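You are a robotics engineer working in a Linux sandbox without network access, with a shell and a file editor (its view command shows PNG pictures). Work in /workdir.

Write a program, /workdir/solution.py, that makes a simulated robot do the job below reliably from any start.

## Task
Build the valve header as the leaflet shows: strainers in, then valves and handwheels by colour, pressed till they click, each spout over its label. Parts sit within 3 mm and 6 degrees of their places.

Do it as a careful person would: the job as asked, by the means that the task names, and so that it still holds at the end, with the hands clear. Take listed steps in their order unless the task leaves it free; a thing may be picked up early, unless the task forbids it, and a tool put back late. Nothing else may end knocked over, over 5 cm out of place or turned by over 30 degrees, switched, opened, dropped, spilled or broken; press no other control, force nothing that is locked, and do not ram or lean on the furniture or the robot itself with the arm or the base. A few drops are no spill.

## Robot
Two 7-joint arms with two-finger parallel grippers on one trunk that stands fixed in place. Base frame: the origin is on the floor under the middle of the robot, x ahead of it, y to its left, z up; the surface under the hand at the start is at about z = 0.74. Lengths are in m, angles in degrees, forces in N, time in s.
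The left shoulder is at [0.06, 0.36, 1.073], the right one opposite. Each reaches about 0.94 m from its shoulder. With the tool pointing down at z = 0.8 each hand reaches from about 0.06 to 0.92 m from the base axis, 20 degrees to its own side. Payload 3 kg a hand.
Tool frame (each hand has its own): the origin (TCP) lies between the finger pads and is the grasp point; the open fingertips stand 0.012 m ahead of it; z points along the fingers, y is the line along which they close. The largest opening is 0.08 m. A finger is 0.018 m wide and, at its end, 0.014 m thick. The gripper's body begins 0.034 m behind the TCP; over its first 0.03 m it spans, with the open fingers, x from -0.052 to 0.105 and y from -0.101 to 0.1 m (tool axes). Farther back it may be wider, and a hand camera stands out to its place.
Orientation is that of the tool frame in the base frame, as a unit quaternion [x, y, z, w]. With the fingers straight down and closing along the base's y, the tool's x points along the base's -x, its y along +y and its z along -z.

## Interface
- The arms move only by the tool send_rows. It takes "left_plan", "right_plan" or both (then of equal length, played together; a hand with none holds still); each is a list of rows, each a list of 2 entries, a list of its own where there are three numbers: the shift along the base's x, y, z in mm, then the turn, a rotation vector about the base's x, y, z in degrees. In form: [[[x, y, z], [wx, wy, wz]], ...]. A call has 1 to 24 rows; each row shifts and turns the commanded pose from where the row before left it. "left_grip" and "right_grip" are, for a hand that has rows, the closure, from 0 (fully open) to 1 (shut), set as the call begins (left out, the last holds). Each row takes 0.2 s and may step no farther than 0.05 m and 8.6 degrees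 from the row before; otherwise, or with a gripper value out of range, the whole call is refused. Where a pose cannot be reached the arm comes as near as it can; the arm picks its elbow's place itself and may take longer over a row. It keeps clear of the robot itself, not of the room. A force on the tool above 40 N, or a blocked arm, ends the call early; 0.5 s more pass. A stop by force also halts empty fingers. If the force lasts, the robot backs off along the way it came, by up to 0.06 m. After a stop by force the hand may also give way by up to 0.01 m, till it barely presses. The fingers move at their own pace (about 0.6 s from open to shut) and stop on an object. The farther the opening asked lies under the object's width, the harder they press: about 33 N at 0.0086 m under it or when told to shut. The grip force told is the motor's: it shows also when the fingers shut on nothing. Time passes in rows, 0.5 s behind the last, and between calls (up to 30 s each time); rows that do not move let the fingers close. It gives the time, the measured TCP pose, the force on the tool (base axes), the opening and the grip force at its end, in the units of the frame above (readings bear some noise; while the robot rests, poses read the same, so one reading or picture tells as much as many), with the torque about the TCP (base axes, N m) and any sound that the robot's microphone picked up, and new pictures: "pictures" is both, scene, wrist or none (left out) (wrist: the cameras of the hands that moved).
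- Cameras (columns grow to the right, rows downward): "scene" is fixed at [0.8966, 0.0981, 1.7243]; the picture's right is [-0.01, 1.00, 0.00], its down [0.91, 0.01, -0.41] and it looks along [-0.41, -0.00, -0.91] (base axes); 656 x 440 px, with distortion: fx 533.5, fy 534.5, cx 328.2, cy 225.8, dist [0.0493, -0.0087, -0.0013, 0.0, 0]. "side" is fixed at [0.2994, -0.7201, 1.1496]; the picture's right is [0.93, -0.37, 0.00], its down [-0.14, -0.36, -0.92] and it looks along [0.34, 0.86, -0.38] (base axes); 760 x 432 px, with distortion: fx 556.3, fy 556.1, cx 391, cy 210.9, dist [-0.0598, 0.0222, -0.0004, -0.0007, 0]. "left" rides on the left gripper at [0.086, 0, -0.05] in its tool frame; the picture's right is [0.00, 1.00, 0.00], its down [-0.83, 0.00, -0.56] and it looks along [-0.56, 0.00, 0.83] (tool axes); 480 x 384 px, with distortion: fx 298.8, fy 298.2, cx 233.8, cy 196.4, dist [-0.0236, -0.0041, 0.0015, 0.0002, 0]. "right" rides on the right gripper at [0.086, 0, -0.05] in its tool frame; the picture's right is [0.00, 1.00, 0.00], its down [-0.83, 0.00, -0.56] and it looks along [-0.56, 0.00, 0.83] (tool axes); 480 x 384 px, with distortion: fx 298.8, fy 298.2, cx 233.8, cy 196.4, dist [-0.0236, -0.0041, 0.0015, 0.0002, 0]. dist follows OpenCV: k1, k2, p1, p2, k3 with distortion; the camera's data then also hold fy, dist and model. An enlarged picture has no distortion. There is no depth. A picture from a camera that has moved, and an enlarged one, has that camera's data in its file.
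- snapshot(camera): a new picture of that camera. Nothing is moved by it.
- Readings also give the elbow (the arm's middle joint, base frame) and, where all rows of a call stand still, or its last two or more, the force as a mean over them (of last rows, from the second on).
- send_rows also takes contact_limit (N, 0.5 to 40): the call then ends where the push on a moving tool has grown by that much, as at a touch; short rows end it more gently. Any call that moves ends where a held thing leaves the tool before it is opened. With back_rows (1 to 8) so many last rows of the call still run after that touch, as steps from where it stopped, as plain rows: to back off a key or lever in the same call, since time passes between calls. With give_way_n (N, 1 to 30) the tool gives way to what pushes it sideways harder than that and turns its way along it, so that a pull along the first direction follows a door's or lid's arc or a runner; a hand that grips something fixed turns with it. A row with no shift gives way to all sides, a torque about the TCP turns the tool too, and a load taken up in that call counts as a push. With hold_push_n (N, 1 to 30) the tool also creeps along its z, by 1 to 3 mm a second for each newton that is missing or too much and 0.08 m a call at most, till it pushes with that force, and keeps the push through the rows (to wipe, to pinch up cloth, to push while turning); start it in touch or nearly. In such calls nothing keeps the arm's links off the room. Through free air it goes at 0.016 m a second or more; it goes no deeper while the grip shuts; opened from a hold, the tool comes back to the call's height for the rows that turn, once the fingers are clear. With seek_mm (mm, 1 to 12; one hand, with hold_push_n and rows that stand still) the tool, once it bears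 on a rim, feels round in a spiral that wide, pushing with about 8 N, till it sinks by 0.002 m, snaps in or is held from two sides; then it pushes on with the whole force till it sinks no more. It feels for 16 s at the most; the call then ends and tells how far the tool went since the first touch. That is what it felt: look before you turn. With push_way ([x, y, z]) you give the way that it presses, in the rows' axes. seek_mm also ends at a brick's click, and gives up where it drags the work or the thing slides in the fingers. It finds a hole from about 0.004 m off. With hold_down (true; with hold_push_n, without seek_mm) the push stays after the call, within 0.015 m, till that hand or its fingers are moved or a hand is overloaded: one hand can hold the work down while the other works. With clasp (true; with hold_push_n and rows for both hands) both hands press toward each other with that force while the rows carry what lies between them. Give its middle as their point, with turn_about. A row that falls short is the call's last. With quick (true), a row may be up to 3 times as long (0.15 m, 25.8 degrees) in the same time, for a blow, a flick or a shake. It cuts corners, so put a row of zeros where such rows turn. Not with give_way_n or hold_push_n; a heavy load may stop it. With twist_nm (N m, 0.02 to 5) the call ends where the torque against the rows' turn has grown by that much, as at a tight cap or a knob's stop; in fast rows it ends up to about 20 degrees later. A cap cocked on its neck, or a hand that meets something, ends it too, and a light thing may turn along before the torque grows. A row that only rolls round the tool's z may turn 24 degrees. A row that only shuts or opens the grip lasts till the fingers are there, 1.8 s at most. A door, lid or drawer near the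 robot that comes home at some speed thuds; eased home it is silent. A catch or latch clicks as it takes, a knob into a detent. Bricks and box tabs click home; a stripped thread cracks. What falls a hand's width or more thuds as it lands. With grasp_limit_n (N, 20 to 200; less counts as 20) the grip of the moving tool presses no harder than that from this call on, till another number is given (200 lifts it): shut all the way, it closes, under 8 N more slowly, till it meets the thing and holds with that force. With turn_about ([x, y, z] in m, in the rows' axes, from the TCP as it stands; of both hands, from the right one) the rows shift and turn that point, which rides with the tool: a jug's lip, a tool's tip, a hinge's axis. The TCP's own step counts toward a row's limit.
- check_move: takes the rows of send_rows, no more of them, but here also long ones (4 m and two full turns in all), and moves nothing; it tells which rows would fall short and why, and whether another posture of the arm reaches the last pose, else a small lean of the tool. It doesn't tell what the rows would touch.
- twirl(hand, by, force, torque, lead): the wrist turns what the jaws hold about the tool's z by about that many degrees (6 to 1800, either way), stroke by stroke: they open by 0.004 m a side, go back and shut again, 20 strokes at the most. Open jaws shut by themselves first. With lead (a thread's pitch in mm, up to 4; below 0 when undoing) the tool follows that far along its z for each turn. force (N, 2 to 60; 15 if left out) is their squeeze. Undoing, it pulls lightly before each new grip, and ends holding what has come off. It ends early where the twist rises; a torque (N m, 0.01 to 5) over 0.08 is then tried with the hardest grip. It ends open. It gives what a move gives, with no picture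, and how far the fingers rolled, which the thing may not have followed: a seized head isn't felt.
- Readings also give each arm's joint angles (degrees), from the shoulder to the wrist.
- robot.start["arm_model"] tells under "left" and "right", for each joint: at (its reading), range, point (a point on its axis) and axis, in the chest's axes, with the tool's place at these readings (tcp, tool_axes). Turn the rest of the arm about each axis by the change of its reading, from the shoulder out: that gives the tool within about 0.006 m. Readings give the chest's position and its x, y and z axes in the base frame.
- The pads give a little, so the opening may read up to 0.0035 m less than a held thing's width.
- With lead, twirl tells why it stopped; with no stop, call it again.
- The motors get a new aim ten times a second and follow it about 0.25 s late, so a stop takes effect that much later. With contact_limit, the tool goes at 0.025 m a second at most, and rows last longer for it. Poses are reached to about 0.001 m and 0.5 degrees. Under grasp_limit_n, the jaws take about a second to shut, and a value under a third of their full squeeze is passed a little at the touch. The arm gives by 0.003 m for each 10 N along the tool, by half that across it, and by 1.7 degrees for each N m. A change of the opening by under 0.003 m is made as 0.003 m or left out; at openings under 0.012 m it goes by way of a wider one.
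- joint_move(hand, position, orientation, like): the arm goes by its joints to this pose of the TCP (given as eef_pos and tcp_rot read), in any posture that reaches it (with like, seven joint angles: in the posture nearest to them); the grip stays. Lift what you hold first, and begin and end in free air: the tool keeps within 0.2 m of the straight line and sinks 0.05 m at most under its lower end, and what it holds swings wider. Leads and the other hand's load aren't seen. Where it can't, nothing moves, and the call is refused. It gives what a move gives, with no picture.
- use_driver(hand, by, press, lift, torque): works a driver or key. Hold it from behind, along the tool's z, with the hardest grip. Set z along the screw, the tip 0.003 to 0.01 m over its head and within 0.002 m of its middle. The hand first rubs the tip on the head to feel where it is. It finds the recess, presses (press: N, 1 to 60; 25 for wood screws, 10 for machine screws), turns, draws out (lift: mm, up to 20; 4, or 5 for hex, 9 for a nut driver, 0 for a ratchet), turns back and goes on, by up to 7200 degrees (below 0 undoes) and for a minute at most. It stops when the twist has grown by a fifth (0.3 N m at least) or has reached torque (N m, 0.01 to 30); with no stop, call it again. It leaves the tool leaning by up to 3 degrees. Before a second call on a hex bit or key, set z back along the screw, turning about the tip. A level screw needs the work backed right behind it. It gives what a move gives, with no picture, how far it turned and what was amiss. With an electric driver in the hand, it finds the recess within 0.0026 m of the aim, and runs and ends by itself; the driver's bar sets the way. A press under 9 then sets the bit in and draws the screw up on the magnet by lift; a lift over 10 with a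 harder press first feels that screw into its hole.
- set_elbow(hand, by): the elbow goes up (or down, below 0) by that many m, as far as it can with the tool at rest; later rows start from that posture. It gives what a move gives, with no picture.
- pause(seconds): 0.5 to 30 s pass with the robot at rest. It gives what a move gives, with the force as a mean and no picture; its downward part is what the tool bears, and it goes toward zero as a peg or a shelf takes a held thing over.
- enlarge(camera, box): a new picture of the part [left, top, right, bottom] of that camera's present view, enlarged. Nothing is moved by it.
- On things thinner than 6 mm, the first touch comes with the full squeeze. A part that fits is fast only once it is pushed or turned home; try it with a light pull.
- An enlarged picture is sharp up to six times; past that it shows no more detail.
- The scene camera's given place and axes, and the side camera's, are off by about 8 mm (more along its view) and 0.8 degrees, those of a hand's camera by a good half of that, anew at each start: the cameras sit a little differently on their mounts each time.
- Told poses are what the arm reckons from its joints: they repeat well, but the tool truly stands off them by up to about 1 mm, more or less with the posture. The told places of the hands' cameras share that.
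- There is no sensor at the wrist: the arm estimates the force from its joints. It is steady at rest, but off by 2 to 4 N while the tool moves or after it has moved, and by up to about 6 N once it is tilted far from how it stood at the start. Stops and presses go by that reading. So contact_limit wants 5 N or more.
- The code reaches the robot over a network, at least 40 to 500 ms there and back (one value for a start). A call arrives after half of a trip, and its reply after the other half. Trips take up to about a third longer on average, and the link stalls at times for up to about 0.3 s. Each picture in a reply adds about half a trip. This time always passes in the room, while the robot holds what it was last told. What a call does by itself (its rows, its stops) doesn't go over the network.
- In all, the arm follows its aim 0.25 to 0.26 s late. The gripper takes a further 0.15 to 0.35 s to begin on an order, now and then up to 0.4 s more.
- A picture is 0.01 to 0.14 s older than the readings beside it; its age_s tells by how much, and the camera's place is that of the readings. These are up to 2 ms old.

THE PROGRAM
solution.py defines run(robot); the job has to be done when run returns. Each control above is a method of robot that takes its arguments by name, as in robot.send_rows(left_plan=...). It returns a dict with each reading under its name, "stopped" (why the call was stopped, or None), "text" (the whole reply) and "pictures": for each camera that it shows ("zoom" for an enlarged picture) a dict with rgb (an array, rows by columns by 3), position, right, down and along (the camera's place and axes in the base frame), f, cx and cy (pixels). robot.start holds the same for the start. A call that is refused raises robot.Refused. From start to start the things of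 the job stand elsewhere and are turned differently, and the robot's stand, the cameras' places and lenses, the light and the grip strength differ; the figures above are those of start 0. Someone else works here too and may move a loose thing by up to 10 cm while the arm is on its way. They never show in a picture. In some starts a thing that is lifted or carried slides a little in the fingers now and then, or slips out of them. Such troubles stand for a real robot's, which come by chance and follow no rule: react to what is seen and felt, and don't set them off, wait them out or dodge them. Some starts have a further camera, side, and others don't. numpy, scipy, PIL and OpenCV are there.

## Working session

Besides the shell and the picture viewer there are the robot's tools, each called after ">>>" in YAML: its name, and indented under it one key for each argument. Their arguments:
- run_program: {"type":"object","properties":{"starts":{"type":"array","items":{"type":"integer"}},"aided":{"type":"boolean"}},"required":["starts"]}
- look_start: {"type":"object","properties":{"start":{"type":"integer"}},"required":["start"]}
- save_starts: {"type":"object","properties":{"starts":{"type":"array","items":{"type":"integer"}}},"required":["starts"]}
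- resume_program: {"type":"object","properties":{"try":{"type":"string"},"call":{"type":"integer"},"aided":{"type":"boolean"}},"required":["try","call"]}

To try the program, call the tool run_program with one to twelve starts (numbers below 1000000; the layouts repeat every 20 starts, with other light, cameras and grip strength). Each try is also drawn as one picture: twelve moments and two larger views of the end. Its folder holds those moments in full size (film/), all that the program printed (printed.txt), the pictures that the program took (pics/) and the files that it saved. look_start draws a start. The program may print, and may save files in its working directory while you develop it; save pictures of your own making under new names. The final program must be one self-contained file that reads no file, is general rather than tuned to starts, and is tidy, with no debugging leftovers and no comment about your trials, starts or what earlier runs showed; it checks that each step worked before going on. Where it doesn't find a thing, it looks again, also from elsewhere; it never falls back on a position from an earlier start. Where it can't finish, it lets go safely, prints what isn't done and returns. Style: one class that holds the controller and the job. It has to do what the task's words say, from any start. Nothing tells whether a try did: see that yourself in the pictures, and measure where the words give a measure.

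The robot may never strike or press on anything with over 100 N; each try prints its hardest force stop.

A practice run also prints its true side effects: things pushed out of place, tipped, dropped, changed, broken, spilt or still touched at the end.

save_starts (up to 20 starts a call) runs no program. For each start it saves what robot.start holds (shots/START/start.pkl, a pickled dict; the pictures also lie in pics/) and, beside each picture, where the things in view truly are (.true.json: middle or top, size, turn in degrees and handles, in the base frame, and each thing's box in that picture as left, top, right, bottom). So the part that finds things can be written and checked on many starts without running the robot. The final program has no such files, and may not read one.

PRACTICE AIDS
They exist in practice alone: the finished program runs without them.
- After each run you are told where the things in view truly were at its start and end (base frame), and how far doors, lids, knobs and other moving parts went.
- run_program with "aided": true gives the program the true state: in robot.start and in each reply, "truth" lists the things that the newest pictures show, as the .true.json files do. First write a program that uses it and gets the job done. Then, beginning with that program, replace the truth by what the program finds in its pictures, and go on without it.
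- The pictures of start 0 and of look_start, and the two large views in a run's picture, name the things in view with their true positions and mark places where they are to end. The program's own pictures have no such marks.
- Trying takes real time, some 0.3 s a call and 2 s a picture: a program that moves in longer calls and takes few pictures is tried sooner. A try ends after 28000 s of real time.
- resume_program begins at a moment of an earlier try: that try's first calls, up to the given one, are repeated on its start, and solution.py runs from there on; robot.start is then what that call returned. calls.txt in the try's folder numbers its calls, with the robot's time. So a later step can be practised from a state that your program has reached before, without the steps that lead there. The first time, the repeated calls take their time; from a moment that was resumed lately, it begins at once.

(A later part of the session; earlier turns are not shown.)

```bash
cd /workdir && sed -n 1,420p src/b_job.py
```

```text
def fit_header(view, pose, bare):
    """Fits the header near the pose; gives the fit and its score."""
    outline = header_outline(bare)
    pose = refine([view], outline, levelled(pose), (8, 8, 3, 0.15, 0.15, 3), (6, 5, 4, 3, 2, 2, 1.5, 1.5))
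    return pose, match(view, outline, pose[None], 0.6, 0.25)[0]


def fit_held(view, close, kind, pose):
    """Fits a part between the fingers, which may have slid or swung there; gives the fit and its score."""
    tool, outline = view.tool, OUTLINES[kind]
    x, z, swing = grid(np.arange(-9, 9.1, 1.5), np.arange(-9, 19, 1.5), np.arange(-28, 29, 4)).T
    poses = tool @ frame(np.c_[x, 0 * x, z], np.outer(swing, (0, 1, 0))) @ inverse(tool) @ pose
    scores = match(view, outline, poses, 1.5)
    axis = (inverse(tool) @ pose)[:3, 2]
    pivot = tool @ frame(turn=(0, np.degrees(np.arctan2(axis[0], axis[2])), 0))
    spread = (4, 0.7, 4, 0.7, 5, 5 if kind == "valve" else 0.01)
    fits = [refine([view], outline, start, spread, pivot=pivot) for start in [pose, *poses[np.argsort(-scores)[:3]]]]
    fits = [refine([close], outline, fit, spread, (3, 2, 2, 1.5, 1.5, 1.5), pivot) for fit in fits]
    scores = match(close, outline, np.array(fits), 0.6)
    best = (scores + (0.04, 0, 0, 0)).argmax()     # it has most likely stayed as it was
    return fits[best], scores[best]


def is_standing(part):
    return tilt_of(part.pose) < 6


def centre(part):
    return part.pose @ middle_of(part.kind)


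def surface(part):
    return placed(part.pose, skin(part.kind))


def alike(a, b, within):
    """Whether two records of a part agree in place and attitude."""
    agree = a.pose[:3, 2] @ b.pose[:3, 2]
    return apart(centre(a), centre(b)) < within and (abs(agree) if a.kind == "strainer" else agree) > 0.96


def overlap(a, b):
    return apart(centre(a), centre(b)) < 0.4 * (PARTS[a.kind].width + PARTS[b.kind].width)


# ---------------------------------------------------------------- the hand among the things

def pointing_down(position, yaw=0.0, pitch=0.0):
    """The tool with its fingers down and, at yaw 0, its camera on the robot's side; pitch lifts the camera."""
    return frame(position, (0, 0, yaw)) @ frame(turn=(0, 180 + pitch, 0))


def path(start, end, step):
    """Poses from one to the other that begin and end gently, no farther apart than step."""
    shift, turn = end[:3, 3] - start[:3, 3], turn_of(end @ inverse(start))
    count = int(np.ceil(1.5 * max(np.linalg.norm(shift) / step, np.linalg.norm(turn) / 8))) + 1
    share = np.linspace(0, 1, count + 1)[1:, None]
    share = share * share * (3 - 2 * share)
    poses = frame(turn=share * turn) @ start
    poses[:, :3, 3] = start[:3, 3] + share * shift
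    return list(poses)


def finger_corners(opening, side):
    pad = grid((-10, 10), (opening / 2, opening / 2 + 12), (-8, FINGERTIP))
    root = grid((-12, 12), (opening / 2 + 2, opening / 2 + 25), (-30,))
    return np.vstack([pad, root]) * (1, side, 1)


def lowest_finger(tool):
    return placed(tool, finger_corners(0, 1))[:, 2].min()


def clearance(tool, opening, points):
    """Least gap between the points and a hand that comes to this pose fingers first; below 0 if they meet."""
    half = opening / 2
    x0, x1, y0, y1, front = np.array([
        (-10, 10, half, half + 14, FINGERTIP), (-12, 12, half, half + 24, -10),    # the fingers and their roots
        (-26, 26, -104, 104, -34), (-54, 0, -22, 22, -44),                         # the gripper's body
        (0, 112, -22, 22, -50), (-60, 60, -104, 104, -80)]).T[..., None]           # the camera and the wrist
    x, y, z = placed(inverse(tool), points).T
    beyond = np.array([np.maximum(x0 - x, x - x1), np.maximum(y0 - np.abs(y), np.abs(y) - y1), z - front])
    return (np.linalg.norm(np.maximum(beyond, 0), axis=0) + np.minimum(beyond.max(0), 0)).min(initial=np.inf)


def header_points():
    """Points on top of the header's plate, pipe, clamps and ports."""
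    angle, y = grid(np.radians(np.arange(0, 181, 30)), np.arange(-156, 157, 8)).T
    pipe = np.c_[16 * np.cos(angle), y, 29 + 16 * np.sin(angle)]
    angle, y, z = grid(np.radians(np.arange(0, 360, 30)), PORT_Y, (55, PORT_TOP)).T
    ports = np.c_[13 * np.cos(angle), y + 13 * np.sin(angle), z]
    plate = grid(np.arange(-77, 38, 9.5), np.arange(-170, 171, 10), (FLOORS[2] - 2,))
    return np.vstack([plate, pipe, ports, grid(np.arange(-22, 23, 11), (-86, -74, 74, 86), (45, 60))])


def facing(part, yaw):
    """The part's pose; a fallen strainer, whose ends are alike, has its top toward the camera of a hand at that yaw."""
    axis, camera = part.pose[:3, 2], pointing_down((0, 0, 0), yaw)[:3, 0]
    return upended(part.kind, part.pose) if part.kind == "strainer" and axis @ camera + axis[2] < 0 else part.pose


def grasp_pose(part, way):
    """The tool's pose for that way of taking the part, the fingertips no lower than what the part lies on."""
    point = (facing(part, way.yaw) @ frame((0, 0, way.hold)))[:3, 3]
    tool = pointing_down(point, way.yaw, way.pitch)
    return tool if is_standing(part) else raised(tool, max(3, surface(part)[:, 2].min() - 1 - lowest_finger(tool)))


def pinched(part, way, tool):
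    """How the part lies in the tool's frame once the fingers have centred and squared it."""
    grasp = inverse(tool) @ facing(part, way.yaw)
    point, axis = (grasp @ frame((0, 0, way.hold)))[:3, 3], grasp[:3, 2]
    square = axis * ((0, 1, 0) if way.endwise else (1, 0, 1))
    return frame(point * (1, 0, 1), np.degrees(np.cross(axis, square / np.linalg.norm(square)))) @ frame(-point) @ grasp


# ---------------------------------------------------------------- the job

class HeaderJob:
    """Drives the two hands and keeps what is known of the things on the table.

    A step that goes wrong raises RuntimeError, and the part is tried again from where it then is.
    A part that can't be found or got at raises LookupError, and waits till the others of its kind are done.
    """

    def __init__(self, robot):
        self.robot = robot
        self.hands = [SimpleNamespace(name=name, correction=np.eye(4), held=None, parked=False) for name in SHOULDERS]
        self.read(robot.start)
        for hand in self.hands:
            hand.aim = hand.tool
            hand.mount = inverse(hand.tool) @ told_pose(robot.start["pictures"][hand.name])
        self.table = TABLE
        self.header = None
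        self.middle = None                         # where the header stood at first, amid the trays and the leaflet
        self.colours = None
        self.loose = []
        self.mounted = {}
        self.blocked = []                          # grasps that came to nothing
        self.trail = None                          # where a part was last known to be before it went missing

    # ------------------------------------------------------------ moving

    def read(self, reply):
        for hand in self.hands:
            if f"{hand.name}_eef_pos" in reply:
                hand.tool = frame(np.asarray(reply[f"{hand.name}_eef_pos"]) * 1000)
                hand.tool[:3, :3] = Rotation.from_quat(reply[f"{hand.name}_tcp_rot"]).as_matrix()
                hand.force = np.asarray(reply[f"{hand.name}_contact_force"], float)
                hand.width = reply[f"{hand.name}_grip_width"] * 1000
        return reply

    def send(self, hand, poses, opening=None, **options):
        """Plays rows through the poses; gives the last reply. Rows count from the commanded pose, hand.aim."""
        if opening is not None:
            options[f"{hand.name}_grip"] = float(np.clip(1 - opening / 80, 0, 1))
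        hand.parked = False
        for first in range(0, len(poses), 24):
            batch = poses[first:first + 24]
            rows = [[(b[:3, 3] - a[:3, 3]).tolist(), turn_of(b @ inverse(a)).tolist()]
                    for a, b in zip([hand.aim] + batch, batch)]
            reply = self.read(self.robot.send_rows(**{f"{hand.name}_plan": rows}, **options))
            hand.aim = hand.tool if reply["stopped"] else batch[-1]
            if hand.held and hand.width < hand.held.width - 6:
                self.trail = hand.tool
                raise RuntimeError(f"the {self.let_go(hand).kind} slipped out of the {hand.name} hand")
            if reply["stopped"]:
                break
        return reply

    def glide(self, hand, *poses, step=30.0, **options):
        """Moves through free air by way of the poses."""
        rows = [row for a, b in zip((hand.aim,) + poses, poses) for row in path(a, b, step)]
        stopped = self.send(hand, rows + [poses[-1]], **options)["stopped"]
        if stopped or np.linalg.norm(hand.tool[:3, 3] - poses[-1][:3, 3]) > 6:
            hand.aim = hand.tool
            raise RuntimeError(f"the {hand.name} hand did not get where it was sent: {stopped or 'out of reach'}")

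    def feel(self, hand, pose, short=2.5, step=12.0):
        """Moves slowly to the pose, and may meet something within short mm of it. The force reading
        wanders, so a stop counts as a touch only if it comes twice at the same place."""
        for _ in range(5):
            before = hand.tool
            stopped = self.send(hand, path(hand.aim, pose, step) + [pose], contact_limit=6)["stopped"]
            if not stopped or np.linalg.norm(hand.tool[:3, 3] - before[:3, 3]) < 1.5:
                break
        if np.linalg.norm(hand.tool[:3, 3] - pose[:3, 3]) > max(short, 0 if stopped else 6):
            raise RuntimeError(f"something is in the {hand.name} hand's way")

    def grip(self, hand, opening):
        self.send(hand, [hand.aim], opening=opening)

    def let_go(self, hand):
        part, hand.held = hand.held, None
        self.grip(hand, part.opening)
        return part

    def draw_back(self, hand, distance):
        self.glide(hand, hand.aim @ frame((0, 0, -distance)), step=15)

    def overhead(self, hand, pose):
        """The pose, raised where need be till the hand and its load pass over everything."""
        load = placed(hand.held.grasp, skin(hand.held.kind)) if hand.held else np.zeros((1, 3))
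        hang = max(np.linalg.norm(load, axis=1).max(), FINGERTIP + 5)
        top = self.table + 200 if self.header is None else self.obstacles()[:, 2].max()
        return raised(pose, max(top + hang + 18 - pose[2, 3], 0))

    def travel(self, hand, pose, **options):
        """Goes to the pose over the things, the other hand having made room."""
        for other in self.hands:
            if other is not hand:
                self.park(other)
        self.cross(hand, pose, **options)

    def cross(self, hand, pose, **options):
        if apart(hand.aim, pose) < 15 and np.linalg.norm(turn_of(pose @ inverse(hand.aim))) < 10:
            self.glide(hand, pose, **options)
            return
        start, end = self.overhead(hand, hand.aim), self.overhead(hand, pose)
        first, last = self.swivel(hand, start), self.swivel(hand, end)
        ways = [start] + [self.swivelled(hand, start + share * (end - start), first + share * (last - first))
                          for share in np.linspace(0, 1, 2 + int(abs(last - first) // 100))[1:-1]] + [end]
        rows = [row for a, b in zip(ways, ways[1:]) for row in path(a, b, 45)]
        if self.middle is not None and min(clearance(row, 80, self.leaflet()) for row in rows) < 15:
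            ways = [start] + [frame((min(self.middle[0] - 50 - way[0, 3], 0), 0, 0)) @ way for way in ways] + [end]
        ways = [hand.aim] + ways + [pose]
        self.glide(hand, *[b for a, b in zip(ways, ways[1:]) if not np.allclose(a, b)], **options)

    def park(self, hand):
        if not hand.parked:
            self.cross(hand, pointing_down((450, 1.2 * SHOULDERS[hand.name][1], self.table + 280)), step=45)
            hand.parked = True

    def reach(self, hand, pose):
        return np.linalg.norm(pose[:2, 3] - SHOULDERS[hand.name])

    def within_reach(self, hand, pose, most, least=1.0):
        """The pose, drawn in toward the shoulder where it lies too far off and pushed out where too near."""
        reach = self.reach(hand, pose)
        return frame((*(pose[:2, 3] - SHOULDERS[hand.name]) * (np.clip(reach, least, most) / reach - 1), 0)) @ pose

    def bearing(self, hand, pose):
        """The way from the shoulder to the pose, and the sign of the turn that is outward for this arm."""
        x, y = pose[:2, 3] - SHOULDERS[hand.name]
        return np.degrees(np.arctan2(y, x)), -np.sign(SHOULDERS[hand.name][1])

    def swivel(self, hand, pose):
        bearing, outward = self.bearing(hand, pose)
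        return wrapped(outward * (yaw_of(pose) - bearing) - np.mean(SWIVELS)) + np.mean(SWIVELS)

    def swivelled(self, hand, place, swivel, pitch=0.0):
        bearing, outward = self.bearing(hand, place)
        return pointing_down(place[:3, 3], bearing + outward * swivel, pitch)

    # ------------------------------------------------------------ looking

    def view_of(self, hand, picture, zoom=1.0):
        told = told_pose(picture)
        view = make_view(picture, told @ hand.correction, zoom)
        view.tool, view.opening = told @ inverse(hand.mount), hand.width
        return view

    def look(self, hand):
        return self.view_of(hand, self.robot.snapshot(camera=hand.name)["pictures"][hand.name])

    def look_closer(self, hand, view, points):
        """An enlarged picture of the part of the view that shows the points."""
        pixels = np.clip(project(view, points), 0, view.size)
        low, high = pixels.min(0) - 12, pixels.max(0) + 12
        zoom = float(np.clip((view.size / (high - low)).min(), 1.5, 4))
        half = view.size / zoom / 2
        middle = np.clip((low + high) / 2, half, view.size - half)
        box = [int(value) for value in (*(middle - half), *(middle + half))]
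        return self.view_of(hand, self.robot.enlarge(camera=hand.name, box=box)["pictures"]["zoom"], zoom)

    def past_hand(self, hand, view):
        """The view with the fingers and what they hold marked as hiding it."""
        view = SimpleNamespace(**{**vars(view), "free": view.free.copy()})
        for side in (-1, 1):
            cover(view, placed(view.tool, finger_corners(view.opening, side)))
        if hand.held:
            cover(view, placed(view.tool @ hand.held.grasp, skin(hand.held.kind)))
        return view

    def port(self, number, height=0.0):
        """Upright pose over a port, turned as the header is."""
        return frame((self.header @ frame((0, PORT_Y[number], height)))[:3, 3], (0, 0, yaw_of(self.header)))

    def spot_header(self, view):
        """Brings the header's pose up to date, if the view shows it."""
        bare = [port for port in range(4) if ("valve", port) not in self.mounted]
        guesses = [] if self.header is None else [self.header]
        for guess in header_guesses(view, self.table, self.colours):
            if all(apart(guess, other) > 2 for other in guesses):
                guesses.append(guess)
        fits = [fit_header(view, guess, bare) for guess in guesses]
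        poses = [pose for pose, score in fits if score > 0.5 and self.labels_agree(view, pose)]
        if poses:
            self.header = poses[match(view, header_outline(bare), np.array(poses), 0.6, 1.0).argmax()]
            self.table = self.header[2, 3]
        return bool(poses)

    def labels_agree(self, view, header):
        seen = label_colours(view, header)
        if self.colours is None:
            return "plain" not in seen and len(set(seen) - {None}) >= 2
        return sum((colour == known) - (colour not in (None, known)) for colour, known in zip(seen, self.colours)) > 0

    def find_header(self):
        """Looks for the header from high over the table."""
        for x, y in grid((500, 600, 400), (0, 200, -200)):
            hand = self.hands[int(y <= 0)]
            self.travel(hand, pointing_down((x, y, self.table + 310)))
            if self.spot_header(self.past_hand(hand, self.look(hand))):
                return
        raise RuntimeError("the header is not to be seen")

    def calibrate(self, hand):
        """Finds how the hand's camera sits on its mount, from three pictures of the header,
        and reads the labels."""
        for attempt in range(4):
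            middle = self.within_reach(hand, self.header @ frame((-40, 0, 175 + 10 * attempt)), 735)
            views, seen = [], []
            for x, y, z, yaw in ((-30, -60, 15, 20), (-30, 60, 15, -20), (25, 0, -15, 0)):
                self.travel(hand, pointing_down(middle[:3, 3] + (x, y, z), yaw_of(self.header) + yaw), opening=80)
                views.append(self.look(hand))
                seen.append(self.spot_header(self.past_hand(hand, views[-1])))
            if not all(seen):
                self.find_header()
                continue
            change, header = mount_error(views, self.header)
            views = [self.past_hand(hand, view) for view in views]
            if min(match(view, header_outline(range(4)), header[None], 0.6, 0.25)[0] for view in views) > 0.6:
                hand.correction, self.header = hand.correction @ change, header
                readings = zip(*(label_colours(view, header) for view in views))
                colours = [max(HUES, key=reading.count) if set(reading) & set(HUES) else None for reading in readings]
                if set(colours) == set(HUES):
                    self.colours = colours
                if self.colours:
                    return
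        raise RuntimeError("the header and its labels could not be measured")

    # ------------------------------------------------------------ the loose parts

    def fitted(self):
        """The surfaces of the parts that are on the header."""
        return [placed(self.header @ pose, skin(kind)) for (kind, _), pose in self.mounted.items()]

    def obstacles(self):
        return np.vstack([placed(self.header, header_points()), *self.fitted(), *map(surface, self.loose)])

    def leaflet(self):
        """Points on the front of the room kept for the leaflet, which leans back behind the header."""
        y, z = grid(np.arange(-252, 253, 12), np.arange(0, 270, 12)).T
        return self.middle + np.c_[90 + 0.45 * z, y, z]

    def open_table(self, places):
        """Which of the places are neither on the header's pipe nor in the leaflet's room."""
        x, y, _ = np.abs(placed(inverse(self.header), places)).T
        ahead, aside, _ = (places - self.middle).T
        return ~((x < 18) & (y < 155) | (ahead > 125) & (np.abs(aside) < 200))

    def confirmed(self, hand, view, part, free):
        """The part, fitted anew in an enlarged picture unless it is plain to see; None if it isn't there."""
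        if free or part.score < SURE + 0.1:
            close = self.past_hand(hand, self.look_closer(hand, view, surface(part)))
            part = fit_part(close, part.kind, part.pose, free)
            if free and is_standing(part):
                part = fit_part(close, part.kind, levelled(part.pose), False)
        rests = -10 < surface(part)[:, 2].min() - self.table < 18 and self.open_table(centre(part)[None, :3, 3])[0]
        return part if rests and part.score > SURE - 0.05 * free and (part.colour or part.kind != "wheel") else None

    def note(self, part):
        self.loose = [old for old in self.loose if not overlap(old, part)] + [part]

    def forget(self, part):
        self.loose = [other for other in self.loose if other is not part]

    def note_parts(self, hand, view, kind, free, doubt=0.3, near=None):
        """Looks for parts of one kind, all over the view or near a place, and notes those that are confirmed."""
        def where(places):
            return self.open_table(places) & (near is None or np.linalg.norm(places[:, :2] - near[:2, 3], axis=1) < 130)

        for points in self.fitted():
            cover(view, points)
        tried, found = [], []
        for part in candidates(view, kind, self.table, free, where):
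            known = any(alike(part, other, 8) for other in tried) or any(overlap(part, other) for other in found)
            if part.score > doubt and not known and len(tried) - len(found) < 5:
                tried.append(part)
                part = self.confirmed(hand, view, part, free)
                if part:
                    found.append(part)
                    self.note(part)
        return found

    def lookouts(self, kind):
        """Places to search from: where the part went missing or else beside the header, then all around that."""
        first = np.array({"strainer": (20, -305, 165), "valve": (-20, 305, 185), "wheel": (-20, -305, 185)}[kind])
        if self.trail is not None:
            x, y, _ = self.trail[:3, 3] - self.middle
            first = np.array([min(x - 40, 20), y, 185])
        rest = [*grid((0, -130, -260), range(-540, 541, 120), (175,)), *grid((110,), (-400, 400), (175,))]
        for place in [first] + sorted(rest, key=lambda place: np.linalg.norm(place - first)):
            pose = pointing_down(self.middle + place)
            hand = min(self.hands, key=lambda hand: self.reach(hand, pose))
            yield hand, self.within_reach(hand, pose, EASY_REACH, LEAST_REACH)

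    def known(self, kind, colour):
        return [part for part in self.loose if part.kind == kind and part.colour in (colour, None)]

    def find(self, kind, colour, port):
        """A loose part of that kind and colour, searched for if none is known."""
        for hand, pose in self.lookouts(kind):
            if self.known(kind, colour):
                break
            self.travel(hand, pose)
            view = self.past_hand(hand, self.look(hand))
```

```bash
cd /workdir && sed -n 420,900p src/b_job.py; cat src/z_dev.py
```

```text
            view = self.past_hand(hand, self.look(hand))
            for each in PARTS:
                if any((each, number) not in self.mounted for number in range(4)):
                    self.note_parts(hand, view, each, False, 0.35 if each == kind else SURE)
            if not self.known(kind, colour):
                self.note_parts(hand, view, kind, True)
        if not self.known(kind, colour):
            raise LookupError(f"no {colour or 'further'} {kind} is to be seen")
        return min(self.known(kind, colour),
                   key=lambda part: (part.colour != colour, not is_standing(part), apart(part.pose, self.port(port))))

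    def look_again(self, hand, part):
        """The part as it is now, which may not be where it was; None if it is nowhere near."""
        view, free = self.past_hand(hand, self.look(hand)), not is_standing(part)
        self.forget(part)
        seen = self.confirmed(hand, view, fit_part(view, part.kind, part.pose, free), free)
        if seen and alike(seen, part, 10):
            seen.colour = seen.colour or part.colour
            self.note(seen)
            return seen
        for free in (False, True):
            found = [other for other in self.note_parts(hand, view, part.kind, free, near=part.pose)
                     if None in (other.colour, part.colour) or other.colour == part.colour]
            if found:
                return min(found, key=lambda other: (other.colour != part.colour, apart(other.pose, part.pose)))
        self.trail = part.pose
        return None

    # ------------------------------------------------------------ taking up and putting down

    def ways_to_take(self, hand, part):
        """Grasps of the part, each with a cost for all that speaks against it but lack of room.
        A standing part is taken so that it can be mounted, a fallen one so that it is soonest stood up."""
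        shape, standing = PARTS[part.kind], is_standing(part)
        for yaw in np.arange(-180, 180, 2.0):
            level = pointing_down(part.pose[:3, 3], yaw)
            swivel, askew = self.swivel(hand, level), wrapped(yaw - yaw_of(part.pose))
            ahead, aside, down = facing(part, yaw)[:3, 2] @ level[:3, :3]
            slant, swing = np.degrees(np.arcsin(min(abs(aside), 1))), np.degrees(np.arctan2(ahead, -down))
            endwise = slant > 78
            if not SWIVELS[0] < swivel < SWIVELS[1] or slant > 20 and not endwise:
                continue
            holds = [shape.grip] if standing else [shape.height / 2] if endwise else shape.holds
            for pitch, hold in grid((0, -14, 14, -28), holds):
                wrist = self.reach(hand, level @ frame((-200 * np.sin(np.radians(pitch)), 0, 0)))
                if pitch < -14 and abs(swivel - TIPPING) > 25 and wrist < 650:
                    continue
                cost = 0.01 * abs(yaw) + 0.02 * abs(pitch) + 0.002 * wrist + 0.3 * max(wrist - FULL_REACH, 0)
                if standing:
                    cost += 5 * (pitch != 0) + (part.kind == "valve") * (0.1 * abs(wrapped(askew, 180)) + 3 * (abs(askew) > 90))
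                elif endwise:
                    cost += 9 + 0.2 * (90 - slant)
                else:
                    tumbles = np.ceil(max(abs(swing + pitch - 9) - 57, 0) / 90)
                    cost += 5 * tumbles + 0.15 * slant + 3 * (hold < 15)
                width = shape.height if endwise else shape.width
                yield SimpleNamespace(cost=cost, yaw=yaw, pitch=pitch, hold=hold, endwise=endwise, width=width,
                                      opening=min(width + 14, 80) if endwise else shape.opening)

    def best_way(self, hand, part):
        """The grasp that costs least, with the room that it leaves the hand."""
        points = np.vstack([self.obstacles(), self.leaflet()])
        points = points[np.linalg.norm(points[:, :2] - part.pose[:2, 3], axis=1) < 260]
        best = SimpleNamespace(cost=np.inf)
        for way in sorted(self.ways_to_take(hand, part), key=lambda way: way.cost):
            if way.cost >= best.cost:
                break
            tool = grasp_pose(part, way)
            way.room = clearance(tool, way.opening, points)
            way.cost += np.interp(way.room, (-30, -4, 1, 6), (120, 25, 1.5, 0))
            way.cost += 6 * sum(apart(tool, tried) < 6 and np.linalg.norm(turn_of(inverse(tried) @ tool)) < 12
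                                for tried in self.blocked)
            best = min(best, way, key=lambda way: way.cost)
        return best

    def approach(self, hand, part, colour, room):
        """Comes down over a part in two stages, looking again at each. Gives the part as it then is
        and the way to take it, or None if it has gone or isn't the one wanted."""
        low = False
        for _ in range(8):
            way = self.best_way(hand, part)
            if way.room < room:
                raise LookupError(f"there is no room to take the {part.kind}")
            over = surface(part)[:, 2].max() + FINGERTIP + 7
            level = self.within_reach(hand, pointing_down((*grasp_pose(part, way)[:2, 3], 0), way.yaw), FULL_REACH)
            self.travel(hand, raised(level, max(self.table + 115, over + 12)), opening=way.opening)
            if low:
                self.feel(hand, raised(level, over), short=30)
            before, part = part, self.look_again(hand, part)
            if part is None or part.colour not in (colour, None):
                return None
            if low and alike(part, before, 4):
                return part, way
            low = alike(part, before, 12)
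        raise RuntimeError(f"the {part.kind} could not be pinned down")

    def pick(self, hand, part, colour, room):
        """Takes the part up, unless it turns out not to be there."""
        found = self.approach(hand, part, colour, room)
        if found is None:
            return
        part, way = found
        tool = grasp_pose(part, way)
        self.blocked.append(tool)
        self.feel(hand, raised(tool, hand.aim[2, 3] - tool[2, 3] + 0.2 * abs(way.pitch)))
        self.feel(hand, tool, short=2.5 if is_standing(part) else 5)
        self.grip(hand, 0)
        if abs(hand.width - way.width) > 3:
            self.grip(hand, way.opening)
            raise RuntimeError(f"the fingers did not close on the {part.kind}")
        self.blocked.pop()
        self.forget(part)
        part.grasp, part.width, part.opening, part.failures = pinched(part, way, hand.tool), hand.width, way.opening, 0
        hand.held, self.trail = part, None
        self.glide(hand, self.overhead(hand, hand.aim), step=12)

    def check_hold(self, hand):
        """Measures how the part lies in the fingers. Gives whether that worked, and the view past it."""
        part, view = hand.held, self.look(hand)
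        close = self.look_closer(hand, view, placed(view.tool @ part.grasp, skin(part.kind)))
        pose, score = fit_held(view, close, part.kind, view.tool @ part.grasp)
        if score > 0.4:
            if part.kind == "wheel" and tilt_of(pose) < 20:
                pose = rib_turned(close, pose)
            if part.kind == "valve":
                part.colour = part_colour(close, part.kind, pose) or part.colour
            part.grasp = inverse(view.tool) @ pose
        return score > 0.4, self.past_hand(hand, view)

    def free_spot(self):
        """A place on the table before the header, which both hands reach, away from all that is known."""
        points = np.vstack([self.obstacles()] + [tried[:3, 3] for tried in self.blocked])
        spots = [frame((self.middle[0] - back, self.middle[1] / 2 + y, self.table))
                 for back, y in grid((215, 260), (0, 60, -60, 120, -120, 180, -180))]
        return max(spots, key=lambda spot: min(np.linalg.norm(points[:, :2] - spot[:2, 3], axis=1).min(), 125))

    def way_down(self, hand, spot):
        """The tool's pose that sets the held part down at the spot: on its foot if the hand can pitch that far,
        else in the way of resting nearest to that, with its top where the next grasp wants it."""
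        part = hand.held
        points, wanted = placed(part.grasp, skin(part.kind)), self.swivelled(hand, spot, TIPPING)[:3, 0]

        def cost(attitude):
            tool = self.swivelled(hand, spot, *attitude)
            pose = tool @ part.grasp
            rest, toward = 90 * round(tilt_of(pose) / 90), pose[:3, 2] @ wanted
            lean = abs(tilt_of(pose) - rest + 3 * (rest == 90))
            toward = abs(toward) if part.kind == "strainer" else toward
            astray = np.degrees(np.arccos(np.clip(toward, -1, 1))) if rest == 90 else abs(yaw_of(pose))
            drop = placed(tool, points)[:, 2].min() - lowest_finger(tool)
            return rest / 9 + 0.3 * lean + 50 * (lean > 13) + 0.03 * astray + 0.02 * abs(attitude[1]) + max(drop - 2, 0)

        attitudes = [*grid(range(-85, 180, 6), range(-8, 15, 2)), *grid((TIPPING,), range(-36, 55, 2))]
        tool = self.swivelled(hand, spot, *min(attitudes, key=cost))
        return raised(tool, self.table - min(placed(tool, points)[:, 2].min(), lowest_finger(tool)))

    def put_down(self, hand):
        """Sets the held part down on the free table, to be taken again another way or by the other hand."""
        spot = self.free_spot()
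        self.travel(hand, self.overhead(hand, self.way_down(hand, spot)))
        self.check_hold(hand)
        tool = self.way_down(hand, spot)
        self.travel(hand, raised(tool, 80))
        self.blocked.append(tool)
        self.feel(hand, raised(tool, 6))
        self.blocked.pop()
        self.send(hand, path(hand.aim, raised(tool, -8), 2), contact_limit=5)
        pose = hand.tool @ hand.held.grasp
        part = self.let_go(hand)
        part.pose = frame((*pose[:2, 3], self.table), (0, 0, yaw_of(pose))) if tilt_of(pose) < 20 else pose
        self.note(part)
        self.draw_back(hand, 60)

    # ------------------------------------------------------------ mounting

    def tool_for(self, hand, place):
        """The tool's pose that brings the held part upright to the place, turned with it where that counts."""
        part = hand.held
        yaw = yaw_of(pointing_down((0, 0, 0)) @ part.grasp)
        turn = {"strainer": 0, "valve": yaw, "wheel": wrapped(yaw, 45)}[part.kind]
        return place @ frame(turn=(0, 0, yaw - turn)) @ inverse(part.grasp)

    def well_held(self, hand):
        """Whether the part can be mounted as it lies in the fingers."""
        tool = self.tool_for(hand, frame())
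        return tilt_of(tool) > 165 and abs(yaw_of(tool)) < 30 and tool[2, 3] > PARTS[hand.held.kind].grip - 6

    def fit_mounted(self, views, kind, port):
        pose = self.header @ self.mounted[kind, port]
        pose = refine(views, OUTLINES[kind], pose, (1, 1, 2, 2, 2, 4 if kind == "valve" else 0.01))
        return pose, match(views[-1], OUTLINES[kind], pose[None], 0.6)[0]

    def seat_pose(self, view, kind, port):
        """Where the part is to end; a wheel follows its valve's stem."""
        if kind != "wheel":
            return self.port(port, PARTS[kind].seat)
        return self.fit_mounted([view], "valve", port)[0] @ frame((0, 0, PARTS[kind].seat - PARTS["valve"].seat))

    def line_up(self, hand, port):
        """Brings the held part just over its place; gives the tool's pose with the part home."""
        kind, colour = hand.held.kind, self.colours[port]
        over = PARTS[kind].rim - PARTS[kind].seat + 5
        self.travel(hand, raised(self.tool_for(hand, self.port(port, PARTS[kind].seat)), over + 30))
        for _ in range(6):
            seen, view = self.check_hold(hand)
            if not seen or not self.well_held(hand):
                raise RuntimeError(f"the {kind} has shifted too far in the fingers")
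            if kind != "strainer" and hand.held.colour != colour:
                raise RuntimeError(f"the {kind} in the hand is not {colour}")
            if not self.spot_header(view):
                self.find_header()
                raise RuntimeError("the header was not where it had been")
            home = self.tool_for(hand, self.seat_pose(view, kind, port))
            error = inverse(view.tool) @ raised(home, over)
            if np.linalg.norm(error[:3, 3]) < 2.5 and np.linalg.norm(turn_of(error)) < 3:
                return home
            if apart(view.tool, home) > 8:
                self.travel(hand, raised(home, over + 30))
            else:
                self.feel(hand, raised(home, over))
        raise RuntimeError(f"the {kind} could not be lined up")

    def feed(self, hand, home, stop, most):
        """Pushes the part down its line in short steps, till it stands stop mm over home or takes
        the force most. Each step makes good what the arm yields sideways under load; where the
        part is held up, the line gives way to the sideways force. Gives whether it clicked."""
        rest, line = hand.force, home[:2, 3].copy()
        inward = (SHOULDERS[hand.name] - line) / self.reach(hand, home)
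        offset, turn, clicked, stalls = np.zeros(2), np.zeros(3), False, 0
        for _ in range(80):
            force, height = hand.force - rest, hand.tool[2, 3] - home[2, 3]
            stalls += force[2] > most
            if height < stop + 0.5 or stalls > 5 or clicked and force[2] > 24:
                break
            step = 0 if force[2] > most else min(3.0 if force[2] < min(12, most - 3) else 1.5, height - stop)
            aim = frame(turn=turn) @ home
            aim[:3, 3] = (*(line + offset + inward * 0.08 * max(force[2] - 2, 0)), hand.aim[2, 3] - step)
            reply = self.send(hand, path(hand.aim, aim, 4.5))
            clicked = clicked or any(sound in str(reply.get("heard")) for sound in ("snap", "click"))
            if reply["stopped"]:
                break
            force, sunk = hand.force - rest, height - (hand.tool[2, 3] - home[2, 3])
            sideways = np.linalg.norm(force[:2])
            if sunk < 1 and force[2] > 3 and sideways > max(2.5, 0.2 * force[2]):
                line += force[:2] / sideways * min(0.1 * sideways, 0.5)
            offset = np.clip(offset + 0.4 * (line - hand.tool[:2, 3]), -4, 4)
            turn = np.clip(turn + 0.3 * turn_of(home @ inverse(hand.tool)), -1.5, 1.5)
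        self.send(hand, path(hand.aim, hand.tool, 2.5))
        return clicked

    def mount(self, hand, port):
        """A strainer is lowered till the fingers nearly meet the port; the others are pressed till they click."""
        kind, shape = hand.held.kind, PARTS[hand.held.kind]
        home = self.line_up(hand, port)
        stop = max(self.port(port, PORT_TOP)[2, 3] + 1.5 - lowest_finger(home), 0.5) if kind == "strainer" else -6
        clicked = self.feed(hand, home, stop, shape.push)
        if not clicked and hand.tool[2, 3] - home[2, 3] > max(stop, 1) + 2.5:
            self.glide(hand, raised(hand.aim, home[2, 3] + shape.rim - shape.seat + 8 - hand.aim[2, 3]), step=5)
            raise RuntimeError(f"the {kind} did not go home")
        self.mounted[kind, port] = frame((0, PORT_Y[port], shape.seat))
        self.let_go(hand)
        self.draw_back(hand, 45)
        self.check_seat(hand, kind, port, clicked)

    def check_seat(self, hand, kind, port, clicked):
        """Sees that the part is home, and presses it with the shut fingers while that is in doubt."""
        shape = PARTS[kind]
        for pressed in range(3):
            view = self.past_hand(hand, self.look(hand))
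            self.spot_header(view)
            close = self.look_closer(hand, view, placed(self.port(port, shape.seat), skin(kind)))
            pose, score = self.fit_mounted([view, close], kind, port)
            home = score > 0.3 and np.linalg.norm((inverse(self.port(port, shape.seat)) @ pose)[:3, 3]) < 2.5
            if home and (clicked or pressed or kind == "strainer"):
                self.mounted[kind, port] = inverse(self.header) @ pose
                return
            top = self.port(port, shape.seat + shape.height + FINGERTIP) @ pointing_down((0, 0, 0))
            self.glide(hand, raised(top, 10), opening=0)
            clicked = self.feed(hand, top, -3, shape.push) or clicked
            self.glide(hand, raised(top, 12 + 8 * pressed), opening=shape.opening)
        if not clicked:
            del self.mounted[kind, port]
            self.trail = self.port(port)
            raise RuntimeError(f"the {kind} is not on its seat")

    def serves(self, hand, port):
        nearest = min(self.reach(each, self.port(port)) for each in self.hands)
        return self.reach(hand, self.port(port)) <= max(EASY_REACH, nearest)

    def carrier(self, part, port):
        """The hand that is to take the part: for a standing one, a hand that also reaches its port, if there is one."""
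        def cost(hand):
            to_part, to_port = self.reach(hand, part.pose), self.reach(hand, self.port(port))
            return max(to_part, FULL_REACH), not self.serves(hand, port), max(to_part, to_port)
        return min(self.hands, key=cost if is_standing(part) else lambda hand: self.best_way(hand, part).cost)

    def install(self, kind, port, room):
        """Fetches one part and mounts it; room is the least gap to other things with which it may be taken."""
        colour = None if kind == "strainer" else self.colours[port]
        for _ in range(24):
            hand = next((hand for hand in self.hands if hand.held), None)
            try:
                if hand is None:
                    part = self.find(kind, colour, port)
                    self.pick(self.carrier(part, port), part, colour, room)
                elif (hand.held.colour in (colour, None) and hand.held.failures < 2
                      and self.well_held(hand) and self.serves(hand, port)):
                    self.mount(hand, port)
                else:
                    self.put_down(hand)
            except RuntimeError as trouble:
                print(f"{kind} {port + 1}: {trouble}")
                if hand and hand.held:
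                    hand.held.failures += 1
            if (kind, port) in self.mounted:
                return
        raise LookupError(f"the {kind} could not be fitted")

    def build(self):
        if not any(self.spot_header(self.past_hand(hand, self.view_of(hand, self.robot.start["pictures"][hand.name])))
                   for hand in self.hands):
            self.find_header()
        for hand in self.hands:
            self.calibrate(hand)
        self.middle = self.header[:3, 3].copy()
        for kind in PARTS:
            for room, port in [(room, port) for room in (0, -10) for port in range(4)]:
                try:
                    if (kind, port) not in self.mounted:
                        self.install(kind, port, room)
                except LookupError as trouble:
                    print(f"{kind} {port + 1}: {trouble}")
                self.trail = None
            if any((kind, port) not in self.mounted for port in range(4)):
                return

    def finish(self, hand):
        """Sets down what the hand may still hold, and takes it clear of the work."""
        for _ in range(3):
            try:
                if hand.held:
                    self.put_down(hand)
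                self.park(hand)
                return
            except (RuntimeError, self.robot.Refused) as trouble:
                print(f"While leaving: {trouble}")

    def run(self):
        try:
            self.build()
        except (RuntimeError, self.robot.Refused) as trouble:
            print(f"Stopped: {trouble}")
        for hand in self.hands:
            self.finish(hand)
        missing = [f"{kind} {port + 1}" for kind in PARTS for port in range(4) if (kind, port) not in self.mounted]
        print("Not done: " + ", ".join(missing) if missing else "The header is built.")


def run(robot):
    HeaderJob(robot).run()


# ======== dev layer
import time as _time, traceback as _tb, pickle as _pk
np.set_printoptions(suppress=True, linewidth=200, precision=2)
_LOG = []
def _f(v, d=1): return ' '.join(f'{x:.{d}f}' for x in np.ravel(v))
def _p(T): return _f(T[:3, 3]) + ' r ' + _f(turn_of(T))
def _pt(T): return _f(T[:3, 3]) + ' r ' + _f(turn_of(T @ inverse(pointing_down((0, 0, 0)))))
_log = open('log.txt', 'w')
_N = [0]; _T = [0.0]; _P = [-1]
def L(*a): print(f'[{_N[0]} p{_P[0]}]', *a, file=_log, flush=True)
class _Robot:
    def __init__(s, r): s.r = r; s.start = r.start; s.Refused = r.Refused; s.truth = r.start.get('truth')
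    def __getattr__(s, name):
        fn = getattr(s.r, name)
        def call(**kw):
            rep = fn(**kw); _N[0] += 1; _T[0] = rep.get('time', _T[0]) or _T[0]
            _P[0] += len(rep.get('pictures') or {})
            if rep.get('truth'): s.truth = rep['truth']
            if name == 'send_rows':
                h = 'left' if 'left_plan' in kw else 'right'
                T = frame(np.asarray(rep[h + '_eef_pos']) * 1000); T[:3, :3] = Rotation.from_quat(rep[h + '_tcp_rot']).as_matrix()
                L('     ', h[0], len(kw[h + '_plan']), _f(T[:3, 3]), f'yaw {yaw_of(T):.1f} pitch {np.degrees(np.arcsin(T[2, 0])):.1f}', 'F', _f(rep[h + '_contact_force']), 'w', _f(rep[h + '_grip_width'] * 1000), rep.get('heard', ''), (rep['stopped'] or '')[:60])
            return rep
        return call
def _wrap(name, after=None, owner=None):
    owner = owner or HeaderJob
    fn = globals()[name] if owner == 'g' else getattr(owner, name)
    def w(*a, **k):
        if after is None: L(name, *[getattr(x, 'name', None) or (f'{x.kind} {x.colour} {x.score:.2f} {_p(x.pose)}' if hasattr(x, 'kind') else x) for x in a[1:]])
        r = fn(*a, **k)
        if after: after(r, *a)
        return r
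    if owner == 'g': globals()[name] = w
    else: setattr(owner, name, w)
def _true(job, kind, pose):
    best = None
    for t in job.robot.truth or []:
        if {'strainer': 'mesh strainer', 'valve': 'push-fit valve', 'wheel': ' handwheel', 'header': 'copper header'}[kind] in t['name']:
            c = np.array(t['centre']) * 1000; c[2] = t['foot_top_z'][0] * 1000
            c += frame(turn=(0, 0, t['yaw'] + 90))[:3, 0] * {'valve': 7.8, 'header': 20}.get(kind, 0)
            e = pose[:3, 3] - c
            if t['tilt'] > 3: e = placed(pose, np.array([[-7.8 * (kind == 'valve'), 0, PARTS[kind].height / 2]]))[0] - np.array(t['centre']) * 1000
            if best is None or np.linalg.norm(e) < np.linalg.norm(best[0]): best = (e, t)
    return f"ERR {_f(best[0])} yaw {best[1]['yaw'] + 90:.0f} tilt {best[1]['tilt']} {best[1]['name'][:6]}" if best else ''
def _r(p): return f'{p.kind} {p.colour} {p.score:.2f} {_f(centre(p)[:3, 3])} tilt {tilt_of(p.pose):.0f} head {np.degrees(np.arctan2(p.pose[1, 2], p.pose[0, 2])) if tilt_of(p.pose) > 6 else yaw_of(p.pose):.0f}' if p else 'None'
for _n in ('install', 'pick', 'mount', 'put_down', 'calibrate', 'find_header'): _wrap(_n)
_wrap('spot_header', lambda r, j, v: L('  header', r, _p(j.header) if r else '', _true(j, 'header', j.header) if r else ''))
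_wrap('mount_error', lambda r, *a: L('  MOUNT', _f(r[0][:3, 3], 2), _f(turn_of(r[0]), 2), 'header', _p(r[1])), 'g')
_wrap('confirmed', lambda r, j, h, v, p, free: L('  confirm', int(free), _r(p), '->', _r(r) if r is not p else 'same', _true(j, r.kind, r.pose) if r else ''))
_wrap('fit_part', lambda p, v, *a: v.zoom > 1 and p.score < 0.6 and L('    zoomfit', _r(p)), 'g')
_wrap('look_again', lambda p, j, *a: L('  AGAIN', _r(p)))
_wrap('best_way', lambda w, j, h, p: L('  WAY', h.name, f'cost {w.cost:.1f} room {w.room:.1f} yaw {w.yaw} pitch {w.pitch} hold {w.hold} end {w.endwise}'))
_wrap('way_down', lambda t, j, h, s: L('  DOWN', _f(t[:3, 3]), f'yaw {yaw_of(t):.0f} pitch {np.degrees(np.arcsin(t[2, 0])):.0f} part tilt {tilt_of(t @ h.held.grasp):.0f}'))
_wrap('fit_held', lambda r, v, c, kind, pose: L('  HELD', kind, f'{r[1]:.2f}', 'was', _p(pointing_down((0, 0, 0)) @ inverse(v.tool) @ pose), 'now', _p(pointing_down((0, 0, 0)) @ inverse(v.tool) @ r[0])), 'g')
_wrap('fit_mounted', lambda r, j, views, kind, port: L('  MOUNTED' if len(views) > 1 else '  stem', kind, port, f'{r[1]:.2f}', _p(inverse(j.port(port)) @ r[0]), _true(j, kind, r[0])))
_wrap('line_up', lambda r, j, h, port: L('  HOME', _pt(r)))
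_print = print
def print(*a, **k):
    if 'file' not in k: L('PRINT', *a)
    _print(*a, **k)
def run(robot):
    t0 = _time.process_time()
    try:
        j = HeaderJob(_Robot(robot)); _pk.dump({h.name: h.mount for h in j.hands}, open('mounts.pkl', 'wb')); j.run()
    except Exception: L(_tb.format_exc()); raise
    print(f'calls {_N[0]} time {_T[0]:.0f} cpu {_time.process_time() - t0:.0f}')
```

```bash
cd /workdir && grep -n "def send" -A62 tmp/b_job_old.py | head -120; sed -n 328,350p src/a_vision.py; cat rp.py | head -60
```

```text
100:    def send(self, hand, poses, opening=None, **options):
101-        """Plays rows through the poses; gives the last reply. Rows count from the commanded pose, hand.aim."""
102-        if opening is not None:
103-            options[f"{hand.name}_grip"] = float(np.clip(1 - opening / 80, 0, 1))
104-        hand.parked = False
105-        for first in range(0, len(poses), 24):
106-            batch = poses[first:first + 24]
107-            rows = [[(b[:3, 3] - a[:3, 3]).tolist(), turn_of(b @ inverse(a)).tolist()]
108-                    for a, b in zip([hand.aim] + batch, batch)]
109-            reply = self.read(self.robot.send_rows(**{f"{hand.name}_plan": rows}, **options))
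110-            hand.aim = hand.tool if reply["stopped"] else batch[-1]
111-            if hand.held and opening is None and hand.width < PARTS[hand.held.kind].width - 6:
112-                kind, hand.held = hand.held.kind, None
113-                raise RuntimeError(f"the {kind} slipped out of the {hand.name} hand")
114-            if reply["stopped"]:
115-                break
116-        return reply
117-
118-    def glide(self, hand, *poses, step=30.0, **options):
119-        """Moves through free air by way of the poses."""
120-        rows = [row for a, b in zip((hand.aim,) + poses, poses) for row in path(a, b, step)]
121-        reply = self.send(hand, rows + [poses[-1]], **options)
122-        error = hand.tool[:3, 3] - poses[-1][:3, 3]
123-        if reply["stopped"] or np.linalg.norm(error) > 6:
124-            hand.aim = hand.tool
125-            raise RuntimeError(f"the {hand.name} hand did not get where it was sent: {reply['stopped']}")
126-        hand.aim = frame(hand.aim[:3, 3] + 0.3 * error) @ frame(turn=0.3 * turn_of(hand.tool @ inverse(hand.aim))) \
127-            @ frame(-hand.aim[:3, 3]) @ hand.aim
128-
129-    def grip(self, hand, opening):
130-        self.send(hand, [hand.aim], opening=opening)
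131-
132-    def safe_height(self, hand):
133-        """The TCP's height at which the hand and its load pass over everything."""
134-        hang = PARTS[hand.held.kind].grip + 5 if hand.held else FINGERTIP
135-        return max(top for _, _, top, _ in self.obstacles()) + hang + 18
136-
137-    def travel(self, hand, pose, **options):
138-        """Goes to the pose over the things, the other hand having made room."""
139-        for other in self.hands:
140-            if other is not hand:
141-                self.park(other)
142-        self.cross(hand, pose, **options)
143-
144-    def cross(self, hand, pose, **options):
145-        ways = [pose]
146-        if apart(hand.aim, pose) > 15 or abs(wrapped(yaw_of(hand.aim) - yaw_of(pose))) > 10:
147-            height = self.safe_height(hand)
148-            ways = [raised(end, height - end[2, 3]) for end in (hand.aim, pose) if end[2, 3] < height - 1] + ways
149-        self.glide(hand, *ways, **options)
150-
151-    def park(self, hand):
152-        if not hand.parked:
153-            self.cross(hand, pointing_down((450, 1.2 * SHOULDERS[hand.name][1], self.table + 280)), step=45)
154-            hand.parked = True
155-
156-    def reach(self, hand, pose):
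157-        return np.linalg.norm(pose[:2, 3] - SHOULDERS[hand.name])
158-
159-    def within_reach(self, hand, pose, reach):
160-        """The pose, drawn in toward the shoulder where it lies too far off."""
161-        inward = (SHOULDERS[hand.name] - pose[:2, 3]) * max(1 - reach / self.reach(hand, pose), 0)
162-        return frame((*inward, 0)) @ pose
        tensor = cv2.GaussianBlur(view.tensor, (0, 0), 0.6)
        field = tensor[..., :2] / (tensor[..., 2:] + (2.2 * view.noise) ** 2)
        view.fields[blur] = cv2.GaussianBlur(field, (0, 0), blur)
    scores = []
    for batch in np.array_split(poses, len(poses) * len(slides) // 1500 + 1):
        out, pixels, along = drawn(view, outline, batch)
        cosine, sine = along[..., 1] ** 2 - along[..., 0] ** 2, -2 * along.prod(-1)
        row, column, shown = pixel_index(view, pixels + np.asarray(slides)[:, None, None])
        field, used = view.fields[blur][row, column], out[..., 6] * shown
        agree = ((field[..., 0] * cosine + field[..., 1] * sine) * used).sum(-1)
        scores.append(agree / np.maximum(used.sum(-1), least_shown * out[..., 6].sum(-1) + 1))
    return np.concatenate(scores, 1).T.ravel()


def nearest_edges(view, outline, pose, span):
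    """For the outline's seen points, the edge within span pixels across it: points, edges, normals."""
    out, pixels, along = (a[0] for a in drawn(view, outline, pose[None]))
    keep = (out[:, 6] > 0) & pixel_index(view, pixels)[2]
    out, pixels, along = out[keep], pixels[keep], along[keep]
    if not len(out):
        return np.zeros((0, 3)), np.zeros((0, 2)), np.zeros((0, 2))
    normals = along[:, ::-1] * (-1, 1)
    steps = np.arange(-span - 3, span + 3.01, 0.5)
import sys,re,glob,json,os
sys.path.insert(0,'/workdir')
exec(open('/workdir/src/a_vision.py').read()+open('/workdir/src/b_job.py').read())
from mont import mont
np.set_printoptions(suppress=True,linewidth=160,precision=2)
def rundir(r): return glob.glob(f"/workdir/runs/{int(str(r).split(chr(95))[0]):03d}_start{str(r).split(chr(95))[1] if chr(95) in str(r) else chr(42)}")[0]
def corr(r):
    m=[list(map(float,l.split('MOUNT ')[1].split()[:6])) for l in open(rundir(r)+'/log.txt') if ' MOUNT ' in l]
    return {h:frame(x[:3],x[3:]) for h,x in zip(('left','right'),m)}
MOUNT=frame((86,0,-50.7))
MOUNT[:3,:3]=np.array([[0,1,0],[-np.cos(np.radians(34.2)),0,-np.sin(np.radians(34.2))],[-np.sin(np.radians(34.2)),0,np.cos(np.radians(34.2))]]).T
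def files(r): return sorted((f for f in glob.glob(f'{rundir(r)}/pics/*.png') if not os.path.basename(f).startswith('000')),key=lambda f:int(os.path.basename(f).split('_')[0]))
def view(r,n):
    F=files(r); f=F[n]; p=json.load(open(f[:-4]+'.json')); p['rgb']=cv2.imread(f)[:,:,::-1]
    k=n
    while F[k].split('_')[-1][:-4] not in('left','right'): k-=1
    hand=F[k].split('_')[-1][:-4]
    t=told_pose(p); v=make_view(p,t@corr(r).get(hand,np.eye(4)),p['f']/298.8 if 'dist' not in p else 1.0); v.tool=t@inverse(__import__('pickle').load(open(rundir(r)+'/mounts.pkl','rb'))[hand] if os.path.exists(rundir(r)+'/mounts.pkl') else MOUNT); v.rgb=p['rgb']; v.hand=hand
    return v
def overlay(view,items,k=1):
    im=cv2.resize(np.ascontiguousarray(view.rgb[:,:,::-1]).astype(np.uint8),None,fx=k,fy=k,interpolation=cv2.INTER_CUBIC)
    for outline,pose,*txt in items:
        if callable(outline): out,px,_=drawn(view,outline,pose[None]); px=px[0][out[0,:,6]>0]
        else: px=project(view,placed(pose,outline))
        for u in px: cv2.circle(im,tuple((((u+.5)*k-.5)*16).astype(int).tolist()),12,(255,0,255),-1,cv2.LINE_AA,4)
        if txt and len(px): cv2.putText(im,txt[0],tuple((px.max(0)*k).astype(int).tolist()),0,0.4,(255,255,0),1)
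    return im
if __name__=='__main__':
    r=sys.argv[1]; F=files(r); ims=[]
    for n in eval(sys.argv[2]):
        im=cv2.imread(F[n]); cv2.putText(im,f'p{n}',(4,18),0,0.6,(255,0,255),2); ims.append(im)
    mont(ims,'tmp/a.jpg',int(sys.argv[3]) if len(sys.argv)>3 else 3,int(sys.argv[4]) if len(sys.argv)>4 else None)
```

>>> run_program:
  starts: [4]

```text
start 4: the program ran to its end; ended at 1083 s after 731 calls; force stops 0; side effects: none; picture: runs/018_start4/film.png
truly, at the start (base frame, m): copper header middle [0.709, -0.011, 0.778], turned -94.0 degrees; mesh strainer middle [0.781, -0.256, 0.764], turned -90.0 degrees; mesh strainer middle [0.781, -0.302, 0.764], turned -90.0 degrees; mesh strainer middle [0.781, -0.348, 0.764], turned -90.0 degrees; mesh strainer middle [0.781, -0.394, 0.764], turned -90.0 degrees; red push-fit valve middle [0.762, 0.235, 0.781], turned -90.0 degrees; red handwheel middle [0.723, -0.28, 0.753], turned -90.0 degrees; blue push-fit valve middle [0.672, 0.335, 0.781], turned -90.0 degrees; blue handwheel middle [0.657, -0.37, 0.753], turned -90.0 degrees; yellow push-fit valve middle [0.762, 0.335, 0.781], turned -90.0 degrees; yellow handwheel middle [0.723, -0.37, 0.753], turned -90.0 degrees; green push-fit valve middle [0.672, 0.235, 0.781], turned -90.0 degrees; green handwheel middle [0.657, -0.28, 0.753], turned -90.0 degrees; valve tray middle [0.715, 0.285, 0.747], turned -90.0 degrees; handwheel tray middle [0.715, -0.325, 0.747], turned -90.0 degrees
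truly, at the end (base frame, m): copper header middle [0.709, -0.011, 0.778], turned -94.0 degrees; mesh strainer middle [0.72, -0.132, 0.809], turned -124.0 degrees; mesh strainer middle [0.726, -0.053, 0.809], turned -124.0 degrees; mesh strainer middle [0.732, 0.027, 0.809], turned -93.0 degrees; mesh strainer middle [0.738, 0.107, 0.809], turned -93.0 degrees; red push-fit valve middle [0.729, 0.107, 0.825], turned -95.0 degrees; red handwheel middle [0.737, 0.107, 0.858], turned -95.0 degrees; blue push-fit valve middle [0.724, 0.028, 0.825], turned -94.0 degrees; blue handwheel middle [0.732, 0.027, 0.858], turned -94.0 degrees; yellow push-fit valve middle [0.718, -0.052, 0.825], turned -94.0 degrees; yellow handwheel middle [0.726, -0.053, 0.858], turned -92.0 degrees; green push-fit valve middle [0.712, -0.132, 0.825], turned -94.0 degrees; green handwheel middle [0.72, -0.132, 0.858], turned -92.0 degrees; handwheel tray middle [0.715, -0.324, 0.747], turned -90.0 degrees; valve tray middle [0.715, 0.285, 0.747], turned -90.0 degrees
wheel 1: the wheel could not be lined up
wheel 1: the wheel could not be lined up
wheel 3: the wheel could not be lined up
wheel 3: the wheel could not be lined up
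The header is built.
calls 731 time 1083 cpu 33
```

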